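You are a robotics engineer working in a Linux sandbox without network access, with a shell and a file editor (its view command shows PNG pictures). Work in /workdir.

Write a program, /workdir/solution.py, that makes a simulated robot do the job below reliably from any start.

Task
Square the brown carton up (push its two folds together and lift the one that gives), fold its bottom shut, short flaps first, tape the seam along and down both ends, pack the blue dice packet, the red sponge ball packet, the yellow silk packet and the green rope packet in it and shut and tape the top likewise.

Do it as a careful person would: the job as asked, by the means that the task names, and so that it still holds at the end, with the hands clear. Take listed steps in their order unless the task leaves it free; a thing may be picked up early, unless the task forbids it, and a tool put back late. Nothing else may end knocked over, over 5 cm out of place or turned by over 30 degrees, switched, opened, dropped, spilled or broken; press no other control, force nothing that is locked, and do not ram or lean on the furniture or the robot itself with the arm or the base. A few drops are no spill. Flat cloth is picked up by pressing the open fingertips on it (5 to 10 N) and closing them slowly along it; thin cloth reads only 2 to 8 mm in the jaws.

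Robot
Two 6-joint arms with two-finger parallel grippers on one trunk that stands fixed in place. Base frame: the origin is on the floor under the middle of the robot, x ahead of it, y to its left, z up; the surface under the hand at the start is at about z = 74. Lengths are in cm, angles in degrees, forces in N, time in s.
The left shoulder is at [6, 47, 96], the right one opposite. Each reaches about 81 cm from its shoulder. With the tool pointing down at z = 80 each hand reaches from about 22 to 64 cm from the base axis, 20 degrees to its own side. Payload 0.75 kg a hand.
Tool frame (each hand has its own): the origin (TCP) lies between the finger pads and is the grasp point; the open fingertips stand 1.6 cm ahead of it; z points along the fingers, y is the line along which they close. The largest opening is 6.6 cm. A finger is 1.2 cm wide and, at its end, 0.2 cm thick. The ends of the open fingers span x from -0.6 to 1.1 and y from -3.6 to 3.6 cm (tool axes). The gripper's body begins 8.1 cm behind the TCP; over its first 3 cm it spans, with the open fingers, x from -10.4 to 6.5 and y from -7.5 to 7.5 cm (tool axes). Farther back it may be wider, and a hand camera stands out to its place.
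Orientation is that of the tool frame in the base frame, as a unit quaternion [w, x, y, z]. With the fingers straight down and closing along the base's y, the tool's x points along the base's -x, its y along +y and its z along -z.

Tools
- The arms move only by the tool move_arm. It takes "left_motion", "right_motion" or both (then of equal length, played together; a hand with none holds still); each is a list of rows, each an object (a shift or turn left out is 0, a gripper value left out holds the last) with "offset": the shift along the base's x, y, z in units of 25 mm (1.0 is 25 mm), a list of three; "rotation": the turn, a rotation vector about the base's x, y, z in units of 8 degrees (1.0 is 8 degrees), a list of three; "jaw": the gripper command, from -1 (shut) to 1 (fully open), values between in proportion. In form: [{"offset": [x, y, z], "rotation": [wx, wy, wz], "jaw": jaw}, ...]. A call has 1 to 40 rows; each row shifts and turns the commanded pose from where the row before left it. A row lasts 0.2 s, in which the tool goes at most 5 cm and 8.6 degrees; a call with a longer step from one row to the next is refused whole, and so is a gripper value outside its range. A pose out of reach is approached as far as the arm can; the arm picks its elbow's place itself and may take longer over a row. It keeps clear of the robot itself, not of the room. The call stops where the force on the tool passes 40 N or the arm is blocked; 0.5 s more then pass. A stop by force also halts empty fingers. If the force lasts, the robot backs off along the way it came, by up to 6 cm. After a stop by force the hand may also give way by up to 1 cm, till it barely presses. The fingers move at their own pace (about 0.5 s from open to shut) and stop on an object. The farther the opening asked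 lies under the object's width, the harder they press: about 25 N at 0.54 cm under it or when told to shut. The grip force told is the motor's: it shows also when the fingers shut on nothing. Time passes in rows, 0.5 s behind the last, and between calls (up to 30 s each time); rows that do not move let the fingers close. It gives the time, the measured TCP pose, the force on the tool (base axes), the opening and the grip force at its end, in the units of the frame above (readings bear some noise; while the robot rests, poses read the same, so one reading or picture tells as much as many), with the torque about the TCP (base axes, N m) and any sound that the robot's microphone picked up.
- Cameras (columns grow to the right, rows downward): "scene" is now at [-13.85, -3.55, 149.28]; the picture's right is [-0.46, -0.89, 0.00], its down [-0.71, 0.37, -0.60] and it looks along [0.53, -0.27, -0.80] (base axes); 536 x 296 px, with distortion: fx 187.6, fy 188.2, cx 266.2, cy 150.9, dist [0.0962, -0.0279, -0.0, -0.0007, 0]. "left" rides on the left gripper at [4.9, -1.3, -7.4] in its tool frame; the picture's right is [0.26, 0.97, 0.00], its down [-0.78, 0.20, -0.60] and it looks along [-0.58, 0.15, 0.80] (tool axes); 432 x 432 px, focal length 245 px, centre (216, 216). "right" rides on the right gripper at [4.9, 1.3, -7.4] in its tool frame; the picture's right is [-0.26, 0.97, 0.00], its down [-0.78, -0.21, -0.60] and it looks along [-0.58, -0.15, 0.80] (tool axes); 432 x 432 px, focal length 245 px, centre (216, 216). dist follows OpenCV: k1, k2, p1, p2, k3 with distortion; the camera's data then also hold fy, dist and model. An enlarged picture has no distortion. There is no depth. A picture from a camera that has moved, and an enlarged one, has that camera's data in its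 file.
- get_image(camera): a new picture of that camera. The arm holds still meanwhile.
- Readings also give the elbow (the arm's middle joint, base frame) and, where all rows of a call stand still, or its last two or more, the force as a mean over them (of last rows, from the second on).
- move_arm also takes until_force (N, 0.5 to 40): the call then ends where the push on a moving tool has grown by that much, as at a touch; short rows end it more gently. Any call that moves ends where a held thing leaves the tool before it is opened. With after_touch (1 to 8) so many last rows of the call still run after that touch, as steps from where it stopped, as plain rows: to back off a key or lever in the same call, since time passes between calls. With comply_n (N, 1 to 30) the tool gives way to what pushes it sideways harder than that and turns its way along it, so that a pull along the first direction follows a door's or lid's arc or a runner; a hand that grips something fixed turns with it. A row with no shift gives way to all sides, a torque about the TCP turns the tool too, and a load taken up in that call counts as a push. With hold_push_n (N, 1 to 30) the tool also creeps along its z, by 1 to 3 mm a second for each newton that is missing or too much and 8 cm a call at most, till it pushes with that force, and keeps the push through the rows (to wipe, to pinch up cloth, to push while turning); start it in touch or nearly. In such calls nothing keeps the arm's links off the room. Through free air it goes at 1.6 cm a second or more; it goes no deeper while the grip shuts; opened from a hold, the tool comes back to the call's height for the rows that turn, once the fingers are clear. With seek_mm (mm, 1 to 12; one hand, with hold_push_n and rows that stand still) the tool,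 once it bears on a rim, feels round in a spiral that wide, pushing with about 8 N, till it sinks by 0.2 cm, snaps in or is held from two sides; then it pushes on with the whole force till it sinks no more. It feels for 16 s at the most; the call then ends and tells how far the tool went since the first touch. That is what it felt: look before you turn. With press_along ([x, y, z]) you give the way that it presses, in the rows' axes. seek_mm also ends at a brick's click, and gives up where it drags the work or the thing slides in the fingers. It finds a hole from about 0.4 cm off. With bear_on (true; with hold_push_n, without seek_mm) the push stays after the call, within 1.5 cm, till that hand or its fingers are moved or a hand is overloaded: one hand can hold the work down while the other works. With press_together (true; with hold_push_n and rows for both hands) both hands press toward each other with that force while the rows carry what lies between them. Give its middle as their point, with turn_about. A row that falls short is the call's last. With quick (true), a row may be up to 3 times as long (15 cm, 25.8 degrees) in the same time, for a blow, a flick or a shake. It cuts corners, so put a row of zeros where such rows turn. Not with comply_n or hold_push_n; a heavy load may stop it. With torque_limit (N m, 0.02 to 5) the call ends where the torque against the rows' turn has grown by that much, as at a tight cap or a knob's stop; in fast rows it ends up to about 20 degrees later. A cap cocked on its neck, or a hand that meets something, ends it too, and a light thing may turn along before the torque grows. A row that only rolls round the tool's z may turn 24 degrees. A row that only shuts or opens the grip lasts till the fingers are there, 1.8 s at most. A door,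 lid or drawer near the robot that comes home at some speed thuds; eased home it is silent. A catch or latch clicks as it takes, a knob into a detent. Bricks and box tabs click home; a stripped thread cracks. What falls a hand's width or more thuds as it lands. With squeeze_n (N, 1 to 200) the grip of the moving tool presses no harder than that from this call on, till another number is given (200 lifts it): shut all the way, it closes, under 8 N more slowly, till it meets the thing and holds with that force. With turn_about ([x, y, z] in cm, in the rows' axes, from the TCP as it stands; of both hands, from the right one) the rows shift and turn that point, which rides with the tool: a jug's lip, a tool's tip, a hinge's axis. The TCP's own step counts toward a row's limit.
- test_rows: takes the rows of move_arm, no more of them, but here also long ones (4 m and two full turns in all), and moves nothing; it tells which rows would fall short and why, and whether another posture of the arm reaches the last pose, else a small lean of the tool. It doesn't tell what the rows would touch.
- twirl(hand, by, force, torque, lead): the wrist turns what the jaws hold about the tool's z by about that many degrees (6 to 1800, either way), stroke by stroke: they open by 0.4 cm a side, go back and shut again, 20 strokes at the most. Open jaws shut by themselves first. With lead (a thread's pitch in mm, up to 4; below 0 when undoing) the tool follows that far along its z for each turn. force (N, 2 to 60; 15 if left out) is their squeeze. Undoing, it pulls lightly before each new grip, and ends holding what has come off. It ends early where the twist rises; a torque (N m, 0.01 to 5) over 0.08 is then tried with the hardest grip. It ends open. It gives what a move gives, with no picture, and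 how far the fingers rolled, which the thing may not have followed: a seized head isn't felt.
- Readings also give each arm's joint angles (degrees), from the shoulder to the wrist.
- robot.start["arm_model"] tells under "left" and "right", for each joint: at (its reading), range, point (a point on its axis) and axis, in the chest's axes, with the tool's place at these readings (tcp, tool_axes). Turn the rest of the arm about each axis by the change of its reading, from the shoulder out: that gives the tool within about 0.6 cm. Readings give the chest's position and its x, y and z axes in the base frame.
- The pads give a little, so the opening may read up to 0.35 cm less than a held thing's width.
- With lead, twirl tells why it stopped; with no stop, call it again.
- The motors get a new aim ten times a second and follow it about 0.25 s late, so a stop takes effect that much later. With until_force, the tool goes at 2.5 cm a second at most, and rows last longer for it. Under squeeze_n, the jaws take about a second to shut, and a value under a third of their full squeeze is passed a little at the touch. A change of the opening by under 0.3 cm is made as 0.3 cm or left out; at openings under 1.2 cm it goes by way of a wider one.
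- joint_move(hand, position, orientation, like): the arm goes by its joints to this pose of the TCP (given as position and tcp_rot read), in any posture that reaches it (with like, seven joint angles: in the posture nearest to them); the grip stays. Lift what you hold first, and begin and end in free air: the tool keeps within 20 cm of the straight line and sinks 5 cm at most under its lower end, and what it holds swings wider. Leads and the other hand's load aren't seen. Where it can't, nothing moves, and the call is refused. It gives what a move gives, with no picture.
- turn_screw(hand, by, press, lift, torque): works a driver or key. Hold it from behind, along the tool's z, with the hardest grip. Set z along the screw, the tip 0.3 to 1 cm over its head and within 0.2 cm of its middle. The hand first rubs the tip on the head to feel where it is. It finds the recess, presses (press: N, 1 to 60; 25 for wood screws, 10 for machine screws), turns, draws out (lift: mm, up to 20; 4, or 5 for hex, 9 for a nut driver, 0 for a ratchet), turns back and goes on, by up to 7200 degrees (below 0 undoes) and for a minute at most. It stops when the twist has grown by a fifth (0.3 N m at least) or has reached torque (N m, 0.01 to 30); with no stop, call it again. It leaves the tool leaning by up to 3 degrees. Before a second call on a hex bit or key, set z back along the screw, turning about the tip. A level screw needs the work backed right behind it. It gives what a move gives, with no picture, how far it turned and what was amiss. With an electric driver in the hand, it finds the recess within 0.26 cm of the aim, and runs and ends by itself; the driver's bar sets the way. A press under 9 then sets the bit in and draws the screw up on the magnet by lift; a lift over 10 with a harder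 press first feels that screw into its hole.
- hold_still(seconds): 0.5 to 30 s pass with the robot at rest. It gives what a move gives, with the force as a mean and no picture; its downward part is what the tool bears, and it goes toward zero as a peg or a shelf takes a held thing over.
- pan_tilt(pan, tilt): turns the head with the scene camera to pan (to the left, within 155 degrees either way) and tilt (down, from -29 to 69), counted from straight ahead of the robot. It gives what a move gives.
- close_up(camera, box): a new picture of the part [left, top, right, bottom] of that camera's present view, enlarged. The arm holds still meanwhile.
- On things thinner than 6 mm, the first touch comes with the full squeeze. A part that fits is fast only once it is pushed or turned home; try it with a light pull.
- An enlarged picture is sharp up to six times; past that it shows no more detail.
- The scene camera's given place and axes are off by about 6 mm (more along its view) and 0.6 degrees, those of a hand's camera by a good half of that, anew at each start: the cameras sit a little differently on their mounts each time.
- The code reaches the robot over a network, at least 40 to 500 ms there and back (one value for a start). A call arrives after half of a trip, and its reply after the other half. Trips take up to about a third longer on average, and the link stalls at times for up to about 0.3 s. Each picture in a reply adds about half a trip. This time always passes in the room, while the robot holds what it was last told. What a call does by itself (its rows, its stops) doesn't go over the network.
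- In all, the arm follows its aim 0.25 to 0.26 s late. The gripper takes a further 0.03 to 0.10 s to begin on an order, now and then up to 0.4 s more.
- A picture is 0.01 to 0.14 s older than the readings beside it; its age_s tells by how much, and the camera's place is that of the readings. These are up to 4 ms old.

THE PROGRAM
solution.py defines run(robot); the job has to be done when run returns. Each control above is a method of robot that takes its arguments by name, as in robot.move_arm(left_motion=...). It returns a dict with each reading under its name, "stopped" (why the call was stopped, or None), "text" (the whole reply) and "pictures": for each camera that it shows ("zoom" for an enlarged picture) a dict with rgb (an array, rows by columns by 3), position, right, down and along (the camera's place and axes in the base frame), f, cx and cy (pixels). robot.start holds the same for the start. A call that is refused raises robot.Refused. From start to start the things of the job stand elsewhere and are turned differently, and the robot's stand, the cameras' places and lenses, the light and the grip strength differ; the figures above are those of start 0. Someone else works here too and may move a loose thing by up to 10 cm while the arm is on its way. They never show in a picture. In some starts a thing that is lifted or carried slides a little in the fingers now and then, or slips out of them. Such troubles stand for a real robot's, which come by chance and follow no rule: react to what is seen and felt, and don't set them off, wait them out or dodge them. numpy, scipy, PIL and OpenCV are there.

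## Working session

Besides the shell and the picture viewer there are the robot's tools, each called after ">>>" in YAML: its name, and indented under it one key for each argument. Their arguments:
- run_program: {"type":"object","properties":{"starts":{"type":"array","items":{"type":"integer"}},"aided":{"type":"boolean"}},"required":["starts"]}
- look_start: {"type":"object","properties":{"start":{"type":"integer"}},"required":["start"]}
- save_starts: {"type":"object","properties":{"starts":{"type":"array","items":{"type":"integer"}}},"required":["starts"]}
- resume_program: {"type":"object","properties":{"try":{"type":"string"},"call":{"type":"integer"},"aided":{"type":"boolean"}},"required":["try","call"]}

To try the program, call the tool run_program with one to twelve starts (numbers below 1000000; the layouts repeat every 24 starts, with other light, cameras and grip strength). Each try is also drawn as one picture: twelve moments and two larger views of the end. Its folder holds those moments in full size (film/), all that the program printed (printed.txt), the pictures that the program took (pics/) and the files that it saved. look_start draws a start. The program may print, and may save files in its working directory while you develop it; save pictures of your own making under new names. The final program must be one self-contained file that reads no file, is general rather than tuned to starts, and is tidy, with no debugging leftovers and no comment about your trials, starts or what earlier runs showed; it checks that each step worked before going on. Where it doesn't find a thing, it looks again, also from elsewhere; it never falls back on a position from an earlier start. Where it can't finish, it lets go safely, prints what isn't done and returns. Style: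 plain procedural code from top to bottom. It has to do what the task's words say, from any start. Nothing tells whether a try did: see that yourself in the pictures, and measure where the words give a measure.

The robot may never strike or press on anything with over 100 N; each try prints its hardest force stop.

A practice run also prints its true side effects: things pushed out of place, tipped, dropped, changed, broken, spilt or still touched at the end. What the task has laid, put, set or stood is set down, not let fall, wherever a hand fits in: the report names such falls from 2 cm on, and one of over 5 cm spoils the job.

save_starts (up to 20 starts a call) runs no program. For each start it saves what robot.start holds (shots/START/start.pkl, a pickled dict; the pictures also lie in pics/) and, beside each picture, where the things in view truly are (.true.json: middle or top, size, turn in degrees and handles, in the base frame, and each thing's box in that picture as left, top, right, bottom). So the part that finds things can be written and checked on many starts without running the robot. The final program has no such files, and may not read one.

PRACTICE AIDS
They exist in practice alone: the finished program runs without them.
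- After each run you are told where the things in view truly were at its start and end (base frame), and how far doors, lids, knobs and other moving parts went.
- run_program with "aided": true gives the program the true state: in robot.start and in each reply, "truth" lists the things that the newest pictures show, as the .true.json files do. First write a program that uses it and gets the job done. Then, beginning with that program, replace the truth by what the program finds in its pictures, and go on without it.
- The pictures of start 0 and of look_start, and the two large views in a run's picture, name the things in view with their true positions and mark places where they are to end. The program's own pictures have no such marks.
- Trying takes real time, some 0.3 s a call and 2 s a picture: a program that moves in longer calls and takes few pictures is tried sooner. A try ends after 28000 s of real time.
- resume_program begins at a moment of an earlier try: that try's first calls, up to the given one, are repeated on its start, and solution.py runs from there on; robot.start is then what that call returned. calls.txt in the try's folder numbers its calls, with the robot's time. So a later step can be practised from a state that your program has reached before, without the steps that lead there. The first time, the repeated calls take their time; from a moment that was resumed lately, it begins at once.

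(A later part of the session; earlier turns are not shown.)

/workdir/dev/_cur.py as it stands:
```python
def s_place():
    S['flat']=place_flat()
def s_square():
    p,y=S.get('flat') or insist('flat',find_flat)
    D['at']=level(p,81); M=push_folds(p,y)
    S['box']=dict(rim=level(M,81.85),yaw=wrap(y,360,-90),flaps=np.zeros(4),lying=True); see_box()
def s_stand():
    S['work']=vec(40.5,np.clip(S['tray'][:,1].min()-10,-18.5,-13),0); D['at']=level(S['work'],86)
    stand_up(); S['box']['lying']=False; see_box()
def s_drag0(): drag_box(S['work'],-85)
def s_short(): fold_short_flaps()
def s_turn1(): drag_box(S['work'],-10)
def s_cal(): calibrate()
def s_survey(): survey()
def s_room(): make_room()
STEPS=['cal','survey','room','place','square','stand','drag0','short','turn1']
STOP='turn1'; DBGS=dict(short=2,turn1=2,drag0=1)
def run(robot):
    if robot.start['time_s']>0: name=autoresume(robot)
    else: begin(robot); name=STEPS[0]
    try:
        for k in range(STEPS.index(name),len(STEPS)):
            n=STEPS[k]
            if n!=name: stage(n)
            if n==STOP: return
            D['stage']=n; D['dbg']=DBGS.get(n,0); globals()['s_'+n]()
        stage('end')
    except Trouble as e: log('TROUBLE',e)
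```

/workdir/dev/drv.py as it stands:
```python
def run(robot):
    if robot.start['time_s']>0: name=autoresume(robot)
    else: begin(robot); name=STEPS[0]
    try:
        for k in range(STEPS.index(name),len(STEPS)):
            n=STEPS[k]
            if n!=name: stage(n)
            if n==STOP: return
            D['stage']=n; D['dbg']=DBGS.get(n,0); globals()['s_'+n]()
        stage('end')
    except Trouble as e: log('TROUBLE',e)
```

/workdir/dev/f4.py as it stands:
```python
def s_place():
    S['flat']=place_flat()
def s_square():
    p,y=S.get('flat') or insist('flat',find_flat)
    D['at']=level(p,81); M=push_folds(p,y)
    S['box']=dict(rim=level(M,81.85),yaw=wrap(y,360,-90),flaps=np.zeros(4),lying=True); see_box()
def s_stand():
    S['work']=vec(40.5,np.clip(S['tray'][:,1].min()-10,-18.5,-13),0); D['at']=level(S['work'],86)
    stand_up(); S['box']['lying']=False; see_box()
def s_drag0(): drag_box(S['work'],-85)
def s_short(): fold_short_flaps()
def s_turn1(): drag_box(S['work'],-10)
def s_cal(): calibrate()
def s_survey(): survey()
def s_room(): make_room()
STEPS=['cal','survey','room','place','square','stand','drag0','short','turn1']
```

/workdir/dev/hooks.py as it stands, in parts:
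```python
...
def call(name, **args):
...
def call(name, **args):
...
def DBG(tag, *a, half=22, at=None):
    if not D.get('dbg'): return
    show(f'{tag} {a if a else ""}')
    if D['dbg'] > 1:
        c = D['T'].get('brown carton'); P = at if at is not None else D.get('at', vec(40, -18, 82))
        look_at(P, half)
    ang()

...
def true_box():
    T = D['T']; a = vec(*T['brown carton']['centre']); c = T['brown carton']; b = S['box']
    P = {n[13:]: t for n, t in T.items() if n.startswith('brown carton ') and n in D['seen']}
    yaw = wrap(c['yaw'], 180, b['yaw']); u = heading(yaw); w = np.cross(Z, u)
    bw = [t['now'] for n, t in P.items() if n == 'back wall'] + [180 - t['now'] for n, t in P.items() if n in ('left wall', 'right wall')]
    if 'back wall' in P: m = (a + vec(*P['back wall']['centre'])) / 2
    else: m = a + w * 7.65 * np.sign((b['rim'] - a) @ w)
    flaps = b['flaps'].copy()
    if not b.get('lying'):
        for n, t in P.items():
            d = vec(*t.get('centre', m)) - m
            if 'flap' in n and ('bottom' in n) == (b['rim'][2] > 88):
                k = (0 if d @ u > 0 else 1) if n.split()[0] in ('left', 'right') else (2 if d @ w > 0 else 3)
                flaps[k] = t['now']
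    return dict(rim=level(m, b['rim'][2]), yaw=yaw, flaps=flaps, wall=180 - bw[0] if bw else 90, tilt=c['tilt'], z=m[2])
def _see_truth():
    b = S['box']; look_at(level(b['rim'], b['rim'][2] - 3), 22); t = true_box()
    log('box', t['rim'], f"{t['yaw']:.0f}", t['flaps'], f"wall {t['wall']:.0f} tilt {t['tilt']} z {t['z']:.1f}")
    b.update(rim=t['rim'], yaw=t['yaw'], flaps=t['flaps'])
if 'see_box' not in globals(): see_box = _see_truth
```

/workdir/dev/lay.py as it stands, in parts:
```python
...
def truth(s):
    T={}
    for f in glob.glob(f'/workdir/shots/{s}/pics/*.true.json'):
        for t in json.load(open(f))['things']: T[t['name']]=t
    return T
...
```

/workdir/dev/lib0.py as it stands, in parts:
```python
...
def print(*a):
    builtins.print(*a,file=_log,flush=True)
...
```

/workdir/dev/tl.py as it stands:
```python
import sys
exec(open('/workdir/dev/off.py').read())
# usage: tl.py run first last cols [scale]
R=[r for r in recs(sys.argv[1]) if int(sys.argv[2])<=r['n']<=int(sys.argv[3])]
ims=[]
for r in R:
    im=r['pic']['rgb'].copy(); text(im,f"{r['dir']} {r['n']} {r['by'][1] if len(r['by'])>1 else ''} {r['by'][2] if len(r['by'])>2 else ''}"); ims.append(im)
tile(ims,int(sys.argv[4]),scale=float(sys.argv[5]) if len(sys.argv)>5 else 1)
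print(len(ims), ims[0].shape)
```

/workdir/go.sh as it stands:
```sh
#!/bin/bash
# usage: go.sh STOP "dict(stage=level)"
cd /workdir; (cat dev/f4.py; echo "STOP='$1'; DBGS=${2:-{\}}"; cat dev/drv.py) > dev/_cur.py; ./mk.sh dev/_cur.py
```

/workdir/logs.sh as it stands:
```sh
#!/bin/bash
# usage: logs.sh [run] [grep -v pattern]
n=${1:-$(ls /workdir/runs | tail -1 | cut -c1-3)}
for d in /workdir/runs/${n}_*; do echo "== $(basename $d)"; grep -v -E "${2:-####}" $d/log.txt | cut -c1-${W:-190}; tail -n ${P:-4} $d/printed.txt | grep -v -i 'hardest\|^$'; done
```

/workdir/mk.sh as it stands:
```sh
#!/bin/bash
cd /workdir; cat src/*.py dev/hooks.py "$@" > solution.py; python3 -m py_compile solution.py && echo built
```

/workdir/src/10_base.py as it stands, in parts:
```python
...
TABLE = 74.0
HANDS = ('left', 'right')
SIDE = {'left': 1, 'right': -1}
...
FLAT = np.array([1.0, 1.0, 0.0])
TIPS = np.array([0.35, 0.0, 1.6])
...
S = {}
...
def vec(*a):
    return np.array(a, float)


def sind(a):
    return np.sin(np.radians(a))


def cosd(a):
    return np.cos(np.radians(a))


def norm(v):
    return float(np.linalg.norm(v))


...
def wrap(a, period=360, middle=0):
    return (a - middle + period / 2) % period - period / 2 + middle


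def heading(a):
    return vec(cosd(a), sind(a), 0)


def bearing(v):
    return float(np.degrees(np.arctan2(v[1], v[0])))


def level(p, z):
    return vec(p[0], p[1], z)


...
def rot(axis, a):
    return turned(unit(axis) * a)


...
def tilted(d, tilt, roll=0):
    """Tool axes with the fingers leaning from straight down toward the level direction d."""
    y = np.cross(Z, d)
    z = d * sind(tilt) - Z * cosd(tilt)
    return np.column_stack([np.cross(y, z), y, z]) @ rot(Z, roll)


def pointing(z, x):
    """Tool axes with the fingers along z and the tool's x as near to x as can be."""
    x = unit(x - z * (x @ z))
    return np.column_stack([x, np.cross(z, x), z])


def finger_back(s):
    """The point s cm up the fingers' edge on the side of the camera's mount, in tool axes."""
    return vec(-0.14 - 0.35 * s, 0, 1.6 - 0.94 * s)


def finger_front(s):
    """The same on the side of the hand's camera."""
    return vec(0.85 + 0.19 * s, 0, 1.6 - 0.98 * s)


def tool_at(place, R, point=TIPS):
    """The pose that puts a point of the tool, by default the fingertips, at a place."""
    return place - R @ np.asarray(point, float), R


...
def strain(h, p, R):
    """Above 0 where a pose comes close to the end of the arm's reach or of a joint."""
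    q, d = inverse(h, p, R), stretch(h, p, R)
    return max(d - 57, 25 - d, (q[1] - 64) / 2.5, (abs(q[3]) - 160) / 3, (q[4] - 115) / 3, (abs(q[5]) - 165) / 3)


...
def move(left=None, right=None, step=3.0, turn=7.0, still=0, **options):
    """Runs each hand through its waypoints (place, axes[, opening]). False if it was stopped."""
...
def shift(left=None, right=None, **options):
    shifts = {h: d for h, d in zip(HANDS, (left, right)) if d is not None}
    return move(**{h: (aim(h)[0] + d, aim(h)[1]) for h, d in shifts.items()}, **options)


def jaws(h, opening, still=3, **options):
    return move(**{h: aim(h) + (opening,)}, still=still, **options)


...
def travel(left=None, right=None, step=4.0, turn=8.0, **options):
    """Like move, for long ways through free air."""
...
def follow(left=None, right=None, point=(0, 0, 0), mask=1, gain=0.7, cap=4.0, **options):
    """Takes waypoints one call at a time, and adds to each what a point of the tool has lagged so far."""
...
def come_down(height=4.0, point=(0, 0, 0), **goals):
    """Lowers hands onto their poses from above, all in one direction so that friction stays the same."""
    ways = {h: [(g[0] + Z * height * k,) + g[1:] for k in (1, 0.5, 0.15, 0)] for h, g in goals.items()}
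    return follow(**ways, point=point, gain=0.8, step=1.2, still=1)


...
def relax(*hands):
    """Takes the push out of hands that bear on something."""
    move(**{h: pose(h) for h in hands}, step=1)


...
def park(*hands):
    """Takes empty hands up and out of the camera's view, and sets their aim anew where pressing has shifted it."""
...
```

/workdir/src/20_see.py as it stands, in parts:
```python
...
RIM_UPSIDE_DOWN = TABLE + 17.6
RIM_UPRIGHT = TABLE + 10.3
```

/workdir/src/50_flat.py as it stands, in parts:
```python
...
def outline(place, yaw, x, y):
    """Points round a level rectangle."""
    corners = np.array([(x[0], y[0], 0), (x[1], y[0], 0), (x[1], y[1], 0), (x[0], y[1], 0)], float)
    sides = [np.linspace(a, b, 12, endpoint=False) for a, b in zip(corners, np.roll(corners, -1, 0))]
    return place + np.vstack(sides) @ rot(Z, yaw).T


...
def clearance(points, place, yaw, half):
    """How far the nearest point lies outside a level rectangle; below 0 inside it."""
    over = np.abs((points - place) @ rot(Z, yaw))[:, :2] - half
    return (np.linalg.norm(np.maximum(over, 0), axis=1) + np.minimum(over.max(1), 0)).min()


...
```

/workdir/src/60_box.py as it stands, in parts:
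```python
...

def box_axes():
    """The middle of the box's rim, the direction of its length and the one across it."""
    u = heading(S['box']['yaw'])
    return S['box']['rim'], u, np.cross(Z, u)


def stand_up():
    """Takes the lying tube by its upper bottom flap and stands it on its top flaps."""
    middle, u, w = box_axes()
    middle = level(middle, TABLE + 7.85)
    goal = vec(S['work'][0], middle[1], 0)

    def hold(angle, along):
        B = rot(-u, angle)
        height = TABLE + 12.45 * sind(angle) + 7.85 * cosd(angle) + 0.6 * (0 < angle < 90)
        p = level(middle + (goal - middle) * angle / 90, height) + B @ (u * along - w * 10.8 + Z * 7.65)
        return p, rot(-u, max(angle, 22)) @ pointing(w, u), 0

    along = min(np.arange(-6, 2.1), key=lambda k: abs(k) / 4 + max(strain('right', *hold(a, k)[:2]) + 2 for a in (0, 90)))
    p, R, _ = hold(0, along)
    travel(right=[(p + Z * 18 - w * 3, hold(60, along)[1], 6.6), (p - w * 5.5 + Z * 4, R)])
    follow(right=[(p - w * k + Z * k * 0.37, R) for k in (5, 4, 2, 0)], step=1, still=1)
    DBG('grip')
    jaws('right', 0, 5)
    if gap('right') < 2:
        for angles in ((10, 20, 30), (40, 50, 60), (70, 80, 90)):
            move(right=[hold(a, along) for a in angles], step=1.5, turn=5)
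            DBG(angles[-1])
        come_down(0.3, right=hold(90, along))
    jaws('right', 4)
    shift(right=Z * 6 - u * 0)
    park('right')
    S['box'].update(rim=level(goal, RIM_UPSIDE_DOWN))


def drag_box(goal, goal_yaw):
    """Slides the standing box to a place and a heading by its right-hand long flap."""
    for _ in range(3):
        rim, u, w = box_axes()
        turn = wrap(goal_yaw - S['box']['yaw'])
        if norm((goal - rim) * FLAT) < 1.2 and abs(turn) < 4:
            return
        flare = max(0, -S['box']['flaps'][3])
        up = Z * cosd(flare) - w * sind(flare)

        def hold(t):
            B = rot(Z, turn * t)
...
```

View /workdir/view/a.png

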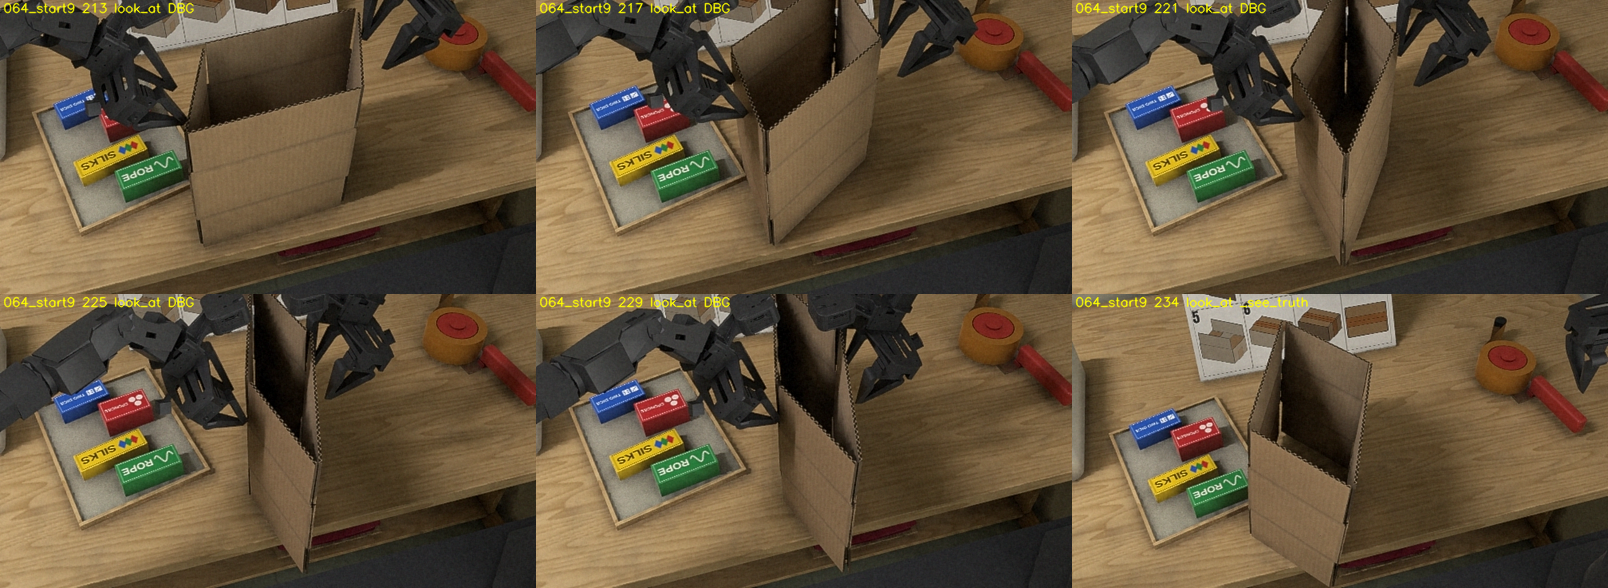

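```bash
cd /workdir; python3 - <<'E'
s=open('src/60_box.py').read()
i=s.index('def stand_up'); 
s=s[:i]+'''def stand_up():
    """Takes the lying tube by its upper bottom flap and stands it on its top flaps."""
    middle, u, w = box_axes()
    middle = level(middle, TABLE + 7.85)

    def hold(angle, along, lift=2.5):
        t = angle / 90
        B = rot(Z, wrap(ACROSS - S['box']['yaw']) * t ** 3) @ rot(-u, angle)
        place = middle + (S['work'] - middle) * vec(t, t ** 3, 0)
        place[2] = TABLE + 12.45 * sind(angle) + 7.85 * cosd(angle) + lift * min(1, 2 * t)
        return place + B @ (u * along - w * 10.8 + Z * 7.65), B @ rot(-u, max(0, 22 - angle)) @ pointing(w, u)

    along = min(np.arange(-6, 3.1), key=lambda k: abs(k) / 4 + max(0, *[strain('right', *hold(a, k)) + 1 for a in (0, 90)]))
    p, R = hold(0, along)
    travel(right=[(p + Z * 18 - w * 3, hold(60, along)[1], 6.6), (p - w * 5.5 + Z * 4, R)])
    follow(right=[(p - w * k + Z * k * 0.37, R) for k in (5, 4, 2, 0)], step=1, still=1)
    jaws('right', 0, 5)
    move(right=[hold(a, along) for a in range(10, 91, 10)], step=1.5, turn=5)
    DBG('up')
    follow(right=[hold(90, along, lift) for lift in (2.5, 2.5, 1.3, 0.2)], mask=FLAT, step=0.6, still=1)
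    DBG('down')
    jaws('right', 4)
    shift(right=Z * 6)
    park('right')
    S['box'].update(rim=level(S['work'], RIM_UPSIDE_DOWN), yaw=ACROSS, lying=False)


def move_box(goal, goal_yaw, lift, true_up=0.0):
    """Takes the standing box by its right-hand long flap to a place and a heading, and slides that side on by true_up."""
    rim, u, w = box_axes()
    turn = wrap(goal_yaw - S['box']['yaw'])
    flare = max(0, -S['box']['flaps'][3])
    up = Z * cosd(flare) - w * sind(flare)
    hinge = -heading(S['box']['yaw'] + 90 - S['box']['skew']) * 7.65

    def hold(t, height, slide=0.0):
        B = rot(Z, turn * t)
        return rim + (goal - rim) * FLAT * t + B @ (hinge + up * 6.2 + u * slide) + Z * height, B @ pointing(-up, -u)

    p, R = hold(0, 0)
    travel(right=(p + up * 5 + Z * 4, R, 4.5))
    follow(right=[(p + up * k, R) for k in (5, 4, 1.5, 0)], step=1, still=1)
    jaws('right', 0, 4)
    if lift:
        follow(right=[hold(t, lift) for t in (0, 0.25, 0.5, 0.75, 1, 1)] + [hold(1, lift / 2), hold(1, 0)],
               mask=FLAT, step=1, turn=5)
        DBG('carried')
    if true_up:
        shift(right=heading(goal_yaw) * true_up + Z * 0.4, step=0.4, still=2)
        DBG('trued')
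    jaws('right', 4)
    relax('right')
    shift(right=rot(Z, turn) @ up * 5 + Z * 2)
    park('right')
    S['box'].update(rim=level(goal, rim[2]), yaw=goal_yaw)
    see_box()


def place_box(yaw, lift):
    """Brings the box to the work place at a heading, and trues it up while its walls are still loose."""
    for _ in range(5):
        box = S['box']
        loose = box['rim'][2] > RIM_UPRIGHT + 3 and box['flaps'][0] < 45
        if norm((S['work'] - box['rim']) * FLAT) > 2 or abs(wrap(yaw - box['yaw'])) > 6:
            move_box(S['work'], yaw, lift)
        elif loose and abs(box['skew']) > 4:
            move_box(box['rim'], box['yaw'], 0, 15.3 * sind(box['skew']) + 0.5 * np.sign(box['skew']))
        else:
            return


def fold_short_flaps():
    """Folds both short flaps in at once, so that the box stays put, and well past level, as they spring back."""
    rim, u, w = box_axes()

    def at(h, angle, radius, off=0.3):
        n = SIDE[h] * heading(S['box']['yaw'] - S['box']['skew'] * np.interp(angle, (16, 48), (1, 0)))
        R = tilted(n, np.interp(angle, (0, 60, 135), (42, 40, 36) if h == 'left' else (30, 28, 15)))
        spot = rim - Z * 0.3 - u * SIDE[h] * 11.2 + rot(np.cross(Z, n), angle) @ (Z * radius - n * off)
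        return tool_at(spot, R, finger_front(0) if angle > 50 else finger_back(0)) + (6,)

    travel(**{h: at(h, 0, 13, 3) for h in HANDS})
    come_down(**{h: at(h, 0, 5.7, 1.8) for h in HANDS})
    DBG('short')
    for angles in ((0, 8, 16), (26, 37, 48), (60, 72, 84), (96, 108, 120, 130, 135)):
        follow(**{h: [at(h, a, np.interp(a, (0, 60, 135), (5.7, 5.4, 4.6))) for a in angles] for h in HANDS},
               point=TIPS, step=0.7, turn=3)
        DBG(angles[-1])
    call('hold_still', seconds=10)
    shift(left=Z * 6, right=Z * 6, step=1.5)
    shift(left=Z * 6 - u * 8, right=Z * 8 + u * 5)
    park(*HANDS)
    S['box']['flaps'][:2] = 80
    see_box()
'''
s=s.replace('def box_axes','''# Headings of the box's length: across the robot for the short flaps and for packing, away from it for the rest.
ACROSS, AWAY = -86.0, -10.0


def box_axes''')
open('src/60_box.py','w').write(s)
s=open('dev/hooks.py').read()
s=s.replace("""    if 'back wall' in P: m = (a + vec(*P['back wall']['centre'])) / 2
""","""    back = [vec(*P['back wall']['centre'])] if 'back wall' in P else [vec(*t['pivot']) for n, t in P.items() if n.startswith('back') and 'flap' in n and not b.get('lying')]
    skew = b.get('skew', 0)
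    if back:
        m = (a + back[0]) / 2; d = back[0] - a
        skew = -wrap(bearing(d) - yaw - 90, 180) if not b.get('lying') else np.degrees(np.arctan2(d @ u, d[2]))
""").replace("yaw=yaw, flaps=flaps, wall","yaw=yaw, skew=skew, flaps=flaps, wall").replace("""f"wall {t['wall']:.0f} tilt""","""f"skew {t['skew']:.0f} tilt""").replace("yaw=t['yaw'], flaps=t['flaps'])","yaw=t['yaw'], flaps=t['flaps'], skew=t['skew'])")
open('dev/hooks.py','w').write(s)
s=open('dev/f4.py').read()
s=s.replace("stand_up(); S['box']['lying']=False; see_box()","stand_up(); see_box()").replace("drag_box(S['work'],-85)","place_box(ACROSS,3)").replace("drag_box(S['work'],-10)","place_box(AWAY,3)").replace("lying=True)","lying=True,skew=0)")
open('dev/f4.py','w').write(s)
E
./go.sh end "dict(stand=1,short=2,turn1=1,drag0=1)"
```

```text
built
```

>>> resume_program:
  try: "062_start9"
  call: 136
  aided: true

```text
start 9: the program ran to its end; ended at 402 s after 105 calls; force stops 1, the hardest at 43 N; side effects: none; picture: runs/065_start9/film.png
truly, at the start (base frame, cm): blue dice packet middle [61.9, 8.3, 76.0], turned 106.0 degrees; brown carton inside top [43.5, -22.0, 81.8], turned -90.0 degrees; red sponge ball packet middle [56.8, 1.5, 76.5], turned 101.0 degrees; yellow silk packet middle [49.2, 4.8, 75.8], turned 105.0 degrees; green rope packet middle [44.1, -0.5, 76.3], turned 100.0 degrees; brown carton back bottom flap middle [39.1, -37.0, 75.1], turned to 0.0 degrees (shut 90.0, open 0.0); brown carton back wall middle [48.0, -37.0, 75.1], turned to 178.0 degrees (shut 90.0, open 0.0); brown carton back top flap middle [56.9, -37.0, 75.1], turned to 0.0 degrees (shut 90.0, open 0.0); brown carton front bottom flap middle [39.1, -22.0, 74.2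], turned to 0.0 degrees (shut 90.0, open 0.0); brown carton left bottom flap middle [39.5, -18.5, 74.8], turned to 0.0 degrees (shut 90.0, open 0.0); brown carton left wall middle [48.0, -18.5, 74.8], turned to 2.0 degrees (shut 90.0, open 0.0); red tape gun middle [56.0, -58.0, 76.9], turned 10.0 degrees; brown carton front top flap middle [56.9, -22.0, 74.2], turned to 0.0 degrees (shut 90.0, open 0.0); brown carton left top flap middle [56.5, -18.5, 74.8], turned to 0.0 degrees (shut 90.0, open 0.0)
truly, at the end (base frame, cm): brown carton middle [38.6, -26.4, 86.6], turned -11.0 degrees; blue dice packet middle [61.9, 8.4, 76.0], turned 106.0 degrees; brown carton inside top [40.1, -18.9, 91.1], turned -11.0 degrees; red sponge ball packet middle [56.8, 1.5, 76.5], turned 101.0 degrees; yellow silk packet middle [49.2, 4.9, 75.8], turned 105.0 degrees; green rope packet middle [44.1, -0.5, 76.3], turned 100.0 degrees; brown carton front bottom flap middle [38.6, -26.5, 95.5], turned to -0.7 degrees (shut 90.0, open 0.0); brown carton left bottom flap middle [32.9, -17.6, 92.6], turned to 70.3 degrees (shut 90.0, open 0.0); brown carton front top flap middle [38.6, -26.4, 77.8], turned to 0.3 degrees (shut 90.0, open 0.0); brown carton left wall middle [29.4, -16.8, 86.6], turned to 87.4 degrees (shut 90.0, open 0.0); brown carton right bottom flap middle [48.1, -20.4, 93.2], turned to 60.8 degrees (shut 90.0, open 0.0); brown carton right wall middle [51.4, -21.1, 86.6], turned to 87.4 degrees (shut 90.0, open 0.0); brown carton back bottom flap middle [42.2, -11.5, 95.5], turned to 0.7 degrees (shut 90.0, open 0.0); brown carton left top flap middle [29.4, -16.7, 78.2], turned to -0.7 degrees (shut 90.0, open 0.0); red tape gun middle [55.5, -61.4, 76.9], turned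 8.0 degrees; brown carton back wall middle [42.2, -11.5, 86.6], turned to 92.6 degrees (shut 90.0, open 0.0)
truly, parts that move: brown carton back bottom flap turns from 90 (shut) to 0 (open) degrees: 0 at the start, -6.9 to 5.6 on the way, 0.7 at the end; brown carton back wall turns from 90 (shut) to 0 (open) degrees: 178 at the start, 91.2 to 178 on the way, 92.6 at the end; brown carton back top flap turns from 90 (shut) to 0 (open) degrees: 0 at the start, -3.3 to 1.4 on the way, -0.1 at the end; brown carton front bottom flap turns from 90 (shut) to 0 (open) degrees: 0 at the start, -3.4 to 2.4 on the way, -0.7 at the end; brown carton left bottom flap turns from 90 (shut) to 0 (open) degrees: 0 at the start, 0 to 128 on the way, 70.3 at the end; brown carton left wall turns from 90 (shut) to 0 (open) degrees: 2 at the start, 2 to 88.8 on the way, 87.4 at the end; brown carton front top flap turns from 90 (shut) to 0 (open) degrees: 0 at the start, 0 to 1.4 on the way, 0.3 at the end; brown carton left top flap turns from 90 (shut) to 0 (open) degrees: 0 at the start, -0.9 to 0.2 on the way, -0.7 at the end
```

```bash
cd /workdir; W=200 ./logs.sh "" NONE | sed 's/| l p\[ 27[^|]*//'; python3 dev/tl.py $(ls runs | tail -1) 135 335 3
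```

```text
== 065_start9
[136] 062_start9 stand 0.14
[143] up  t=245.8 | r p[ 48.2 -18.1  99.1] e[ 0.1 -0.1 -0.7] a0.9 F[-14.7 -10.1  -6.2] g0.25
[143]      A bbf=-2 btf=0 bw=94 fbf=0 ftf=0 lbf=0 ltf=-0 lw=86 rbf=-0 rtf=0 rw=86 [33.4, -18.3, 87.9] -86.0 89
[147] down  t=250.9 | r p[ 48.8 -18.8  98.1] e[ 1.4 -1.4  0.7] a1.8 F[ 9.  -0.1 16.4] g0.25
[147]      A bbf=-0 btf=1 bw=94 fbf=0 ftf=0 lbf=0 ltf=-0 lw=86 rbf=-0 rtf=0 rw=86 [33.9, -18.2, 87.4] -87.0 90
[151] box [ 41.6 -18.6  91.6] -87 [-0.   0.   0.   0.2] skew 5 tilt 90 z 87.3
[151] #### ck drag0 t=258.1
[158] trued  t=271.2 | r p[ 33.8 -19.5  97.8] e[ 0.1  0.4 -0.5] a1.9 F[ 9.4 11.6  4.2] g0.25
[158]      A bbf=0 btf=1 bw=94 fbf=2 ftf=1 lbf=0 ltf=-0 lw=86 rbf=-0 rtf=0 rw=86 [34.1, -19.6, 87.2] -86.0 90
[163] box [ 41.8 -19.4  91.6] -86 [-0.   0.   0.   1.5] skew 4 tilt 90 z 87.1
[170] trued  t=292.0 | r p[ 33.9 -20.4  97.7] e[ 0.1  0.6 -0.4] a1.6 F[7.6 9.2 2.6] g0.25
[170]      A bbf=0 btf=1 bw=93 fbf=2 ftf=1 lbf=0 ltf=-1 lw=87 rbf=-0 rtf=0 rw=87 [34.1, -20.3, 87.1] -86.0 90
[175] box [ 41.8 -20.1  91.6] -86 [-0.   0.   0.   1.5] skew 3 tilt 90 z 87.1
[189] carried  t=318.5 | r p[ 32.8 -18.6  97.9] e[0.2 0.1 0.1] a1.1 F[1.  2.  4.8] g0.25
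[189]      A bbf=0 btf=1 bw=93 fbf=2 ftf=1 lbf=0 ltf=-1 lw=87 rbf=-0 rtf=0 rw=87 [33.2, -18.6, 87.2] -86.0 89
[194] box [ 40.2 -18.   91.6] -86 [-0.   0.   0.   1.3] skew 3 tilt 86 z 87.3
[194] #### ck short t=325.8
[199] short  t=335.6 | l p[39.4 -3.8 98.1] e[ 0.4 -0.3  0.8] a1.5 F[ 3.2 -2.2  4.9] g5.99 | r p[ 41.1 -31.8  98.3] e[ 0.4 -0.1 -0.1] a0.8 F[ 1.8 -0.2  5.5] g5.99
[200]      A bbf=0 btf=1 bw=93 fbf=1 ftf=1 lbf=0 ltf=-1 lw=87 rbf=-0 rtf=0 rw=87 [32.6, -18.1, 86.8] -86.0 86
[203] 16  t=339.2 | l p[40.4 -6.4 97.9] e[1.6 0.7 0.3] a1.4 F[-13.7  19.2  -2.6] g5.99 | r p[ 41.4 -29.5  98.1] e[ 0.4 -1.2 -0.4] a1.5 F[-7.5 -7.   1.1] g5.99
[204]      A bbf=0 btf=1 bw=94 fbf=1 ftf=1 lbf=11 ltf=-1 lw=86 rbf=12 rtf=0 rw=86 [32.7, -18.2, 86.9] -85.0 87
[207] 48  t=343.3 | l p[40.6 -9.3 96.7] e[3.3 1.4 1.2] a2.4 F[-8.4 20.3  4.6] g5.91 | r p[ 40.8 -25.8  96.7] e[ 0.9 -1.5 -0.2] a3.0 F[ -8.8 -10.    1.1] g6.02
[208]      A bbf=-7 btf=-3 bw=96 fbf=-3 ftf=1 lbf=48 ltf=-1 lw=84 rbf=61 rtf=0 rw=84 [32.1, -18.5, 86.8] -84.0 86
[211] 84  t=348.1 | l p[ 38.9 -12.3  94.3] e[ 1.7 -0.   1.8] a1.0 F[ 4.7 -2.9 10.6] g5.99 | r p[ 40.4 -22.8  94.2] e[ 0.6 -0.3  0.2] a1.2 F[ 1.9 -0.9  6.2] g5.99
[212]      A bbf=6 btf=-3 bw=93 fbf=-1 ftf=1 lbf=95 ltf=-1 lw=87 rbf=90 rtf=0 rw=87 [32.1, -19.6, 87.1] -84.0 89
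[216]   STOP row 2 (right hand):  at 43 N  move follow
[216] 135  t=353.4 | l p[ 39.  -11.7  92.4] e[0. 0. 0.] a0.0 F[-0.3 -0.3  2.3] g5.99 | r p[ 41.5 -23.7  92.8] e[0. 0. 0.] a0.0 F[-3.6 -1.7 -0.5] g5.99
[217]      A bbf=5 btf=-0 bw=93 fbf=-1 ftf=1 lbf=121 ltf=-1 lw=87 rbf=104 rtf=0 rw=87 [32.7, -19.7, 87.3] -84.0 90
[222] box [ 39.5 -18.5  91.6] -85 [61.1 70.6  0.7 -1.4] skew 2 tilt 85 z 87.3
[222] #### ck turn1 t=371.8
[236] carried  t=393.4 | r p[ 39.  -26.1  98.3] e[0.2 0.  0.5] a1.2 F[1.2 0.5 4.3] g0.25
[236]      A bbf=1 btf=-0 bw=92 fbf=-1 ftf=0 lbf=70 ltf=-1 lw=88 rbf=61 rtf=0 rw=88 [39.0, -26.4, 87.4] -11.0 91
[241] box [ 40.4 -18.9  91.6] -11 [60.8 70.3  0.7 -0.7] skew 3 tilt 90 z 86.6
[241] #### ck end t=401.2
11 (294, 536, 3)
```

View /workdir/view/a.png

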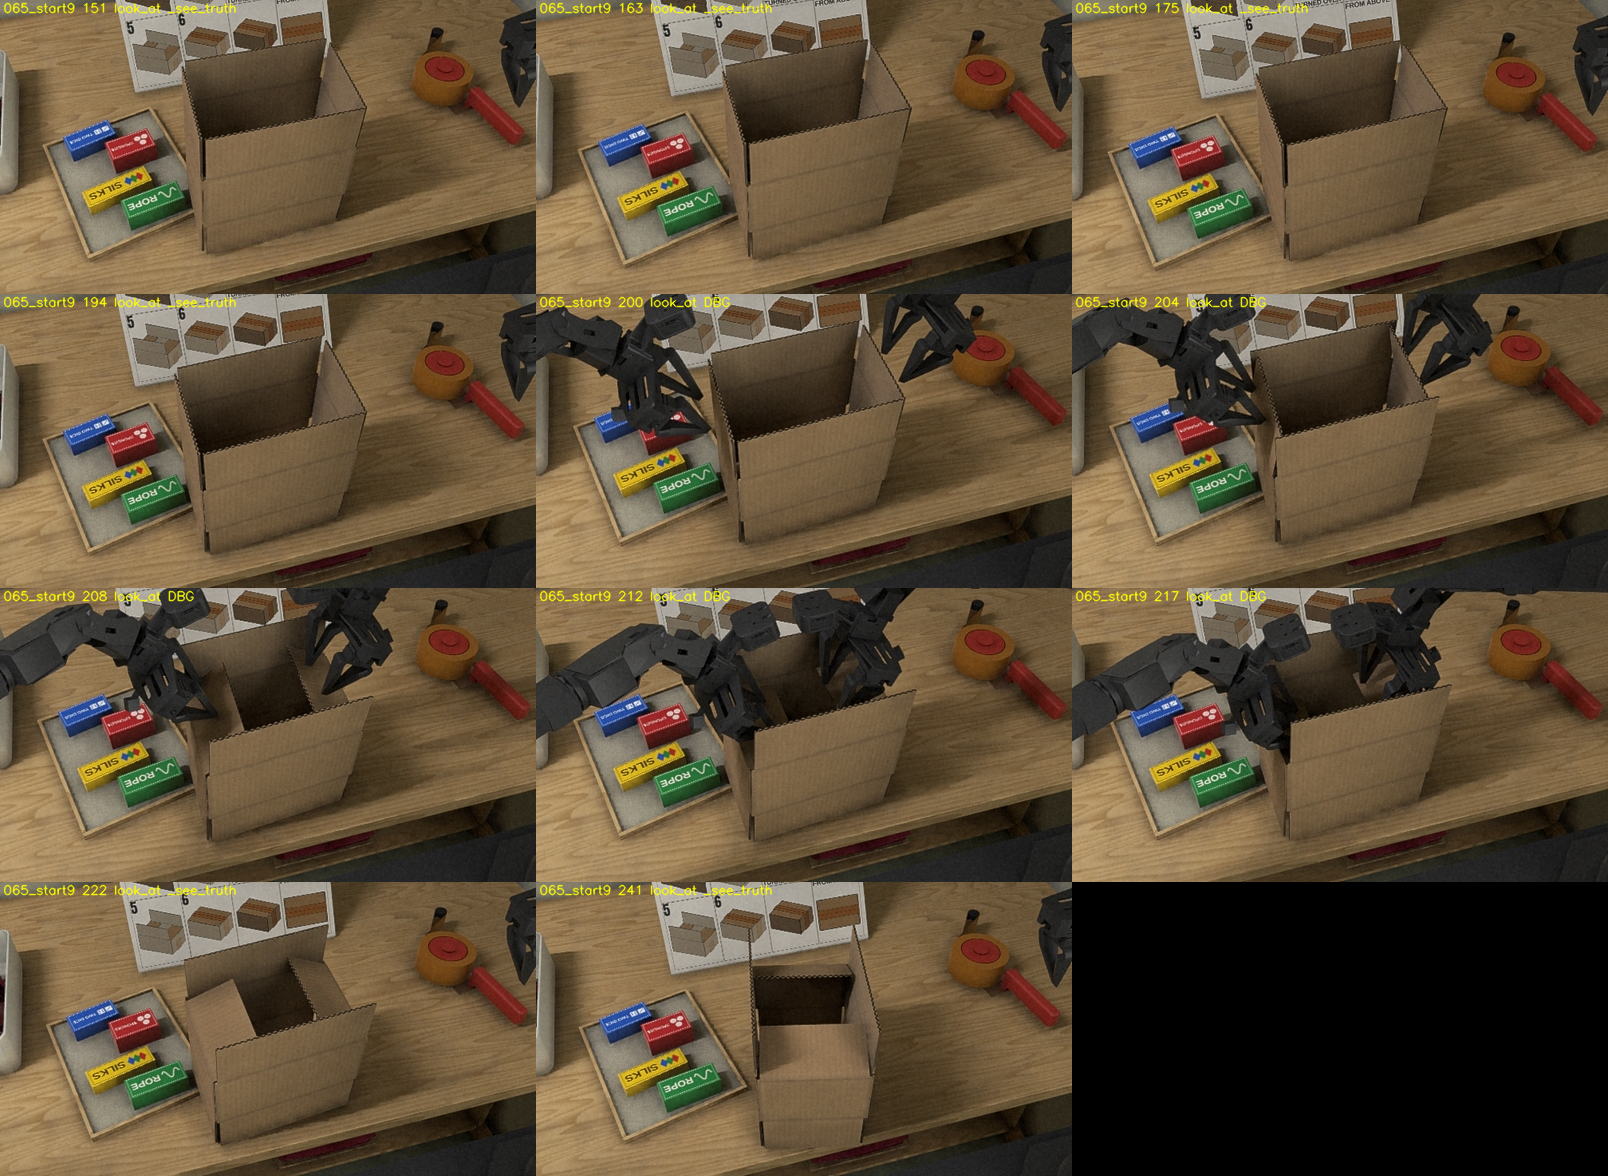

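```bash
cd /workdir; for d in runs/033* runs/034* runs/035*; do echo == $d; cat $d/log.txt $d/printed.txt 2>/dev/null | grep ' A \|####' | sed 's/btf=[-0-9]* //; s/ftf=[-0-9]* //; s/ltf=[-0-9]* //; s/rtf=[-0-9]* //; s/rw=[-0-9]* //; s/bw=[-0-9]* //' | cut -c1-110; done; python3 - <<'E'
exec(open('/workdir/dev/lay.py').read()) if 0 else None
E
cat dev/lay.py
```

```text
== runs/033_start21
     A bbf=-2 fbf=0 lbf=85 lw=87 rbf=80 [38.5, -20.2, 86.6] -32.0 90
#### ck turned at call 109
     A bbf=-2 fbf=0 lbf=85 lw=87 rbf=80 [38.5, -20.2, 86.6] -32.0 90
     A bbf=2 fbf=1 lbf=85 lw=88 rbf=80 [38.3, -20.6, 86.6] -33.0 90
     A bbf=8 fbf=11 lbf=85 lw=89 rbf=80 [38.8, -20.3, 87.1] -33.0 92
     A bbf=14 fbf=21 lbf=85 lw=89 rbf=80 [39.4, -19.4, 86.6] -37.0 90
     A bbf=17 fbf=12 lbf=85 lw=90 rbf=81 [40.7, -18.3, 86.6] -41.0 90
     A bbf=4 fbf=8 lbf=85 lw=88 rbf=79 [40.4, -7.4, 89.4] -37.0 68
#### ck long at call 129
== runs/034_start21
     A bbf=-1 fbf=-3 lbf=85 lw=87 rbf=128 [38.3, -20.5, 86.6] -33.0 90
     A bbf=-1 fbf=-1 lbf=85 lw=90 rbf=157 [38.4, -20.7, 86.6] -34.0 90
     A bbf=-1 fbf=-1 lbf=85 lw=90 rbf=93 [38.9, -21.2, 86.6] -35.0 90
     A bbf=-1 fbf=-1 lbf=123 lw=90 rbf=93 [38.9, -21.2, 86.6] -35.0 90
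     A bbf=-1 fbf=-1 lbf=172 lw=87 rbf=93 [39.5, -21.2, 86.6] -31.0 90
     A bbf=-1 fbf=-1 lbf=102 lw=87 rbf=93 [39.2, -21.2, 86.6] -30.0 90
#### ck tucked at call 135
     A bbf=-1 fbf=-1 lbf=102 lw=87 rbf=93 [39.2, -21.2, 86.6] -30.0 90
     A bbf=2 fbf=1 lbf=102 lw=87 rbf=93 [39.1, -21.4, 86.6] -31.0 90
     A bbf=7 fbf=11 lbf=102 lw=87 rbf=93 [39.4, -20.8, 86.6] -31.0 90
     A bbf=47 fbf=14 lbf=102 lw=87 rbf=93 [40.1, -19.6, 86.6] -31.0 90
     A bbf=34 fbf=0 lbf=102 lw=87 rbf=93 [41.6, -17.2, 86.6] -27.0 90
     A bbf=28 fbf=0 lbf=102 lw=87 rbf=93 [41.7, -16.3, 86.6] -29.0 90
#### ck long at call 155
== runs/035_start21
     A bbf=-1 fbf=0 lbf=85 lw=87 rbf=80 [40.0, -21.2, 86.6] -12.0 90
     A bbf=-1 fbf=-2 lbf=85 lw=92 rbf=86 [40.1, -21.2, 86.6] -17.0 90
     A bbf=-1 fbf=-1 lbf=92 lw=88 rbf=86 [38.5, -20.9, 86.6] -15.0 90
#### ck tucked at call 127
     A bbf=-1 fbf=-1 lbf=92 lw=88 rbf=86 [38.5, -20.9, 86.6] -15.0 90
     A bbf=3 fbf=4 lbf=92 lw=88 rbf=86 [38.3, -21.4, 86.7] -15.0 90
     A bbf=13 fbf=19 lbf=92 lw=88 rbf=86 [38.4, -21.2, 86.6] -15.0 90
     A bbf=38 fbf=39 lbf=92 lw=88 rbf=88 [38.1, -21.3, 86.6] -16.0 90
     A bbf=62 fbf=59 lbf=92 lw=88 rbf=89 [38.0, -21.4, 86.6] -16.0 90
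     A bbf=88 fbf=82 lbf=92 lw=90 rbf=90 [38.0, -21.4, 86.6] -16.0 90
     A bbf=90 fbf=90 lbf=92 lw=90 rbf=92 [38.0, -21.5, 86.6] -16.0 90
     A bbf=91 fbf=91 lbf=94 lw=90 rbf=94 [38.0, -21.5, 86.6] -16.0 90
     A bbf=52 fbf=52 lbf=92 lw=90 rbf=87 [37.9, -21.0, 86.6] -16.0 90
#### ck long at call 157
import json,glob,numpy as np
def truth(s):
    T={}
    for f in glob.glob(f'/workdir/shots/{s}/pics/*.true.json'):
        for t in json.load(open(f))['things']: T[t['name']]=t
    return T
def carton(T):
    if 'brown carton' in T:
        c=T['brown carton']; return np.array(c['centre'][:2]),c['yaw']
    t=T['brown carton back wall']; a=np.array(t['axis'][:2]); u=np.array([-a[1],a[0]]); 
    return np.array(t['centre'][:2])-15*u, np.degrees(np.arctan2(u[1],u[0]))
if __name__=='__main__':
  for s in range(24):
    T=truth(s)
    try: C,y=carton(T)
    except Exception as e: print(s,'none',list(T)); continue
    u=np.array([np.cos(np.radians(y)),np.sin(np.radians(y))]); FL=C-11*u; FR=C+26*u
    g=T.get('red tape gun',{}); tr=T.get('stock tray',{})
    pk=[t for n,t in T.items() if 'packet' in n]
    def corners(t):
        a=np.radians(t['yaw']); x=np.array([np.cos(a),np.sin(a)]); yy=np.array([-x[1],x[0]])
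        return [np.array(t['centre'][:2])+i*x*t['size'][0]/2+j*yy*t['size'][1]/2 for i in(-1,1) for j in(-1,1)]
    dp=min((FL-c)@u for t in pk for c in corners(t)) if pk else -1
    print(s,'C',C.round(),round(y),'FL',FL.round(),'dL %.0f'%np.hypot(*(FL-[6,47])),'azL %.0f'%np.degrees(np.arctan2(*(FL-[6,47])[::-1])),'FR',FR.round(),'dR %.0f'%np.hypot(*(FR-[6,-47])),'pk %.0f'%dp,'gun',np.round(g.get('centre',[0,0])[:2]),g.get('yaw'),'tray',np.round(tr.get('centre',[0,0])[:2]),tr.get('yaw'))
```

```bash
cd /workdir; cat > dev/wp.py <<'E'
exec(open('/workdir/dev/off.py').read())
from lay import truth
S['reply']={h+'_joint angles':[0,0,0,0,0,50,0] for h in HANDS}
def lp(place,yaw,angle=112,r=4.2,t=42):
    n=heading(yaw); spot=level(place,91.3)-n*11.2+rot(np.cross(Z,n),angle)@(Z*r-n*.3)
    return tool_at(spot,tilted(n,t),finger_front(0))
for s in range(24):
    T=truth(s); t=T.get('stock tray')
    if not t: print(s,'no tray'); continue
    tray=outline(vec(*t['centre']),t['yaw'],(-t['size'][0]/2,t['size'][0]/2),(-t['size'][1]/2,t['size'][1]/2))
    edge=30 if s in (2,5,7,9,10,11,12,18) else 20
    def pen(c):
        p,a=c; o=outline(p,a,(-11.4,11.4),(-7.8,7.8))
        return np.maximum([2-clearance(tray,p,a,(11.4,7.8)),strain('left',*lp(p,a)),edge+1-o[:,0].min()],0).sum()+.02*norm(p-vec(40.5,-14,0))+.01*abs(a+86)
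    C=[(vec(x,y,0),a) for x in range(36,45) for y in range(-26,-11) for a in range(-96,-65,6)]
    b=min(C,key=pen)
    def pen2(c):
        p,a=c
        return np.maximum([2.5-clearance(tray,p,a,(11.4,7.8))],0).sum()+.02*norm(p-vec(40.5,-13,0))
    b2=min([(vec(40.5,y,0),-10) for y in range(-26,-11)],key=pen2)
    k=tray[:,1].argmin()
    print(s,edge,'tray',t['centre'][:2],t['yaw'],'corner',tray[k,:2].round(),'across',b[0][:2],b[1],'pen %.1f'%pen(b),'away y',b2[0][1])
E
python3 dev/wp.py
```

```text
0 20 tray [40.7, 5.8] -99.0 corner [52. -7.] across [ 39. -20.] -84 pen 0.1 away y -16.0
1 20 tray [49.9, 15.8] 1.0 corner [40.  2.] across [ 40. -14.] -84 pen 0.0 away y -13.0
2 30 tray [50.1, 24.5] -85.0 corner [38. 13.] across [ 40. -14.] -84 pen 0.0 away y -13.0
3 20 tray [48.2, 15.8] 102.0 corner [37.  3.] across [ 40. -14.] -84 pen 0.0 away y -13.0
4 20 tray [48.3, 14.0] 0.0 corner [38.  0.] across [ 40. -14.] -84 pen 0.0 away y -13.0
5 30 tray [50.1, 17.6] -96.0 corner [62.  6.] across [ 40. -14.] -84 pen 0.0 away y -13.0
6 20 tray [44.1, 19.8] 175.0 corner [53.  5.] across [ 40. -14.] -84 pen 0.0 away y -13.0
7 30 tray [48.9, 9.8] 89.0 corner [62. -1.] across [ 40. -15.] -84 pen 0.0 away y -13.0
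8 20 tray [40.3, 16.4] -97.0 corner [52.  4.] across [ 40. -14.] -84 pen 0.0 away y -13.0
9 no tray
10 30 tray [55.7, 7.6] -94.0 corner [68. -4.] across [ 40. -17.] -84 pen 0.1 away y -13.0
11 30 tray [52.0, 18.0] 77.0 corner [63.  5.] across [ 40. -14.] -84 pen 0.0 away y -13.0
12 no tray
13 20 tray [39.2, 13.1] 105.0 corner [29. -1.] across [ 40. -14.] -84 pen 0.0 away y -13.0
14 no tray
15 20 tray [44.4, 16.8] -97.0 corner [57.  5.] across [ 40. -14.] -84 pen 0.0 away y -13.0
16 20 tray [44.3, 10.5] -87.0 corner [31. -1.] across [ 40. -14.] -84 pen 0.0 away y -13.0
17 20 tray [43.0, 10.0] 102.0 corner [32. -3.] across [ 40. -16.] -84 pen 0.1 away y -16.0
18 30 tray [50.1, 20.9] 102.0 corner [39.  8.] across [ 40. -14.] -84 pen 0.0 away y -13.0
19 20 tray [37.3, 14.0] -3.0 corner [47. -0.] across [ 40. -15.] -84 pen 0.0 away y -13.0
20 20 tray [39.7, 13.8] -90.0 corner [26.  3.] across [ 40. -14.] -84 pen 0.0 away y -13.0
21 20 tray [43.7, 21.3] -89.0 corner [30. 11.] across [ 40. -14.] -84 pen 0.0 away y -13.0
22 20 tray [39.0, 17.5] -90.0 corner [26.  7.] across [ 40. -14.] -84 pen 0.0 away y -13.0
23 20 tray [45.4, 18.6] -91.0 corner [59.  8.] across [ 40. -14.] -84 pen 0.0 away y -13.0
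```

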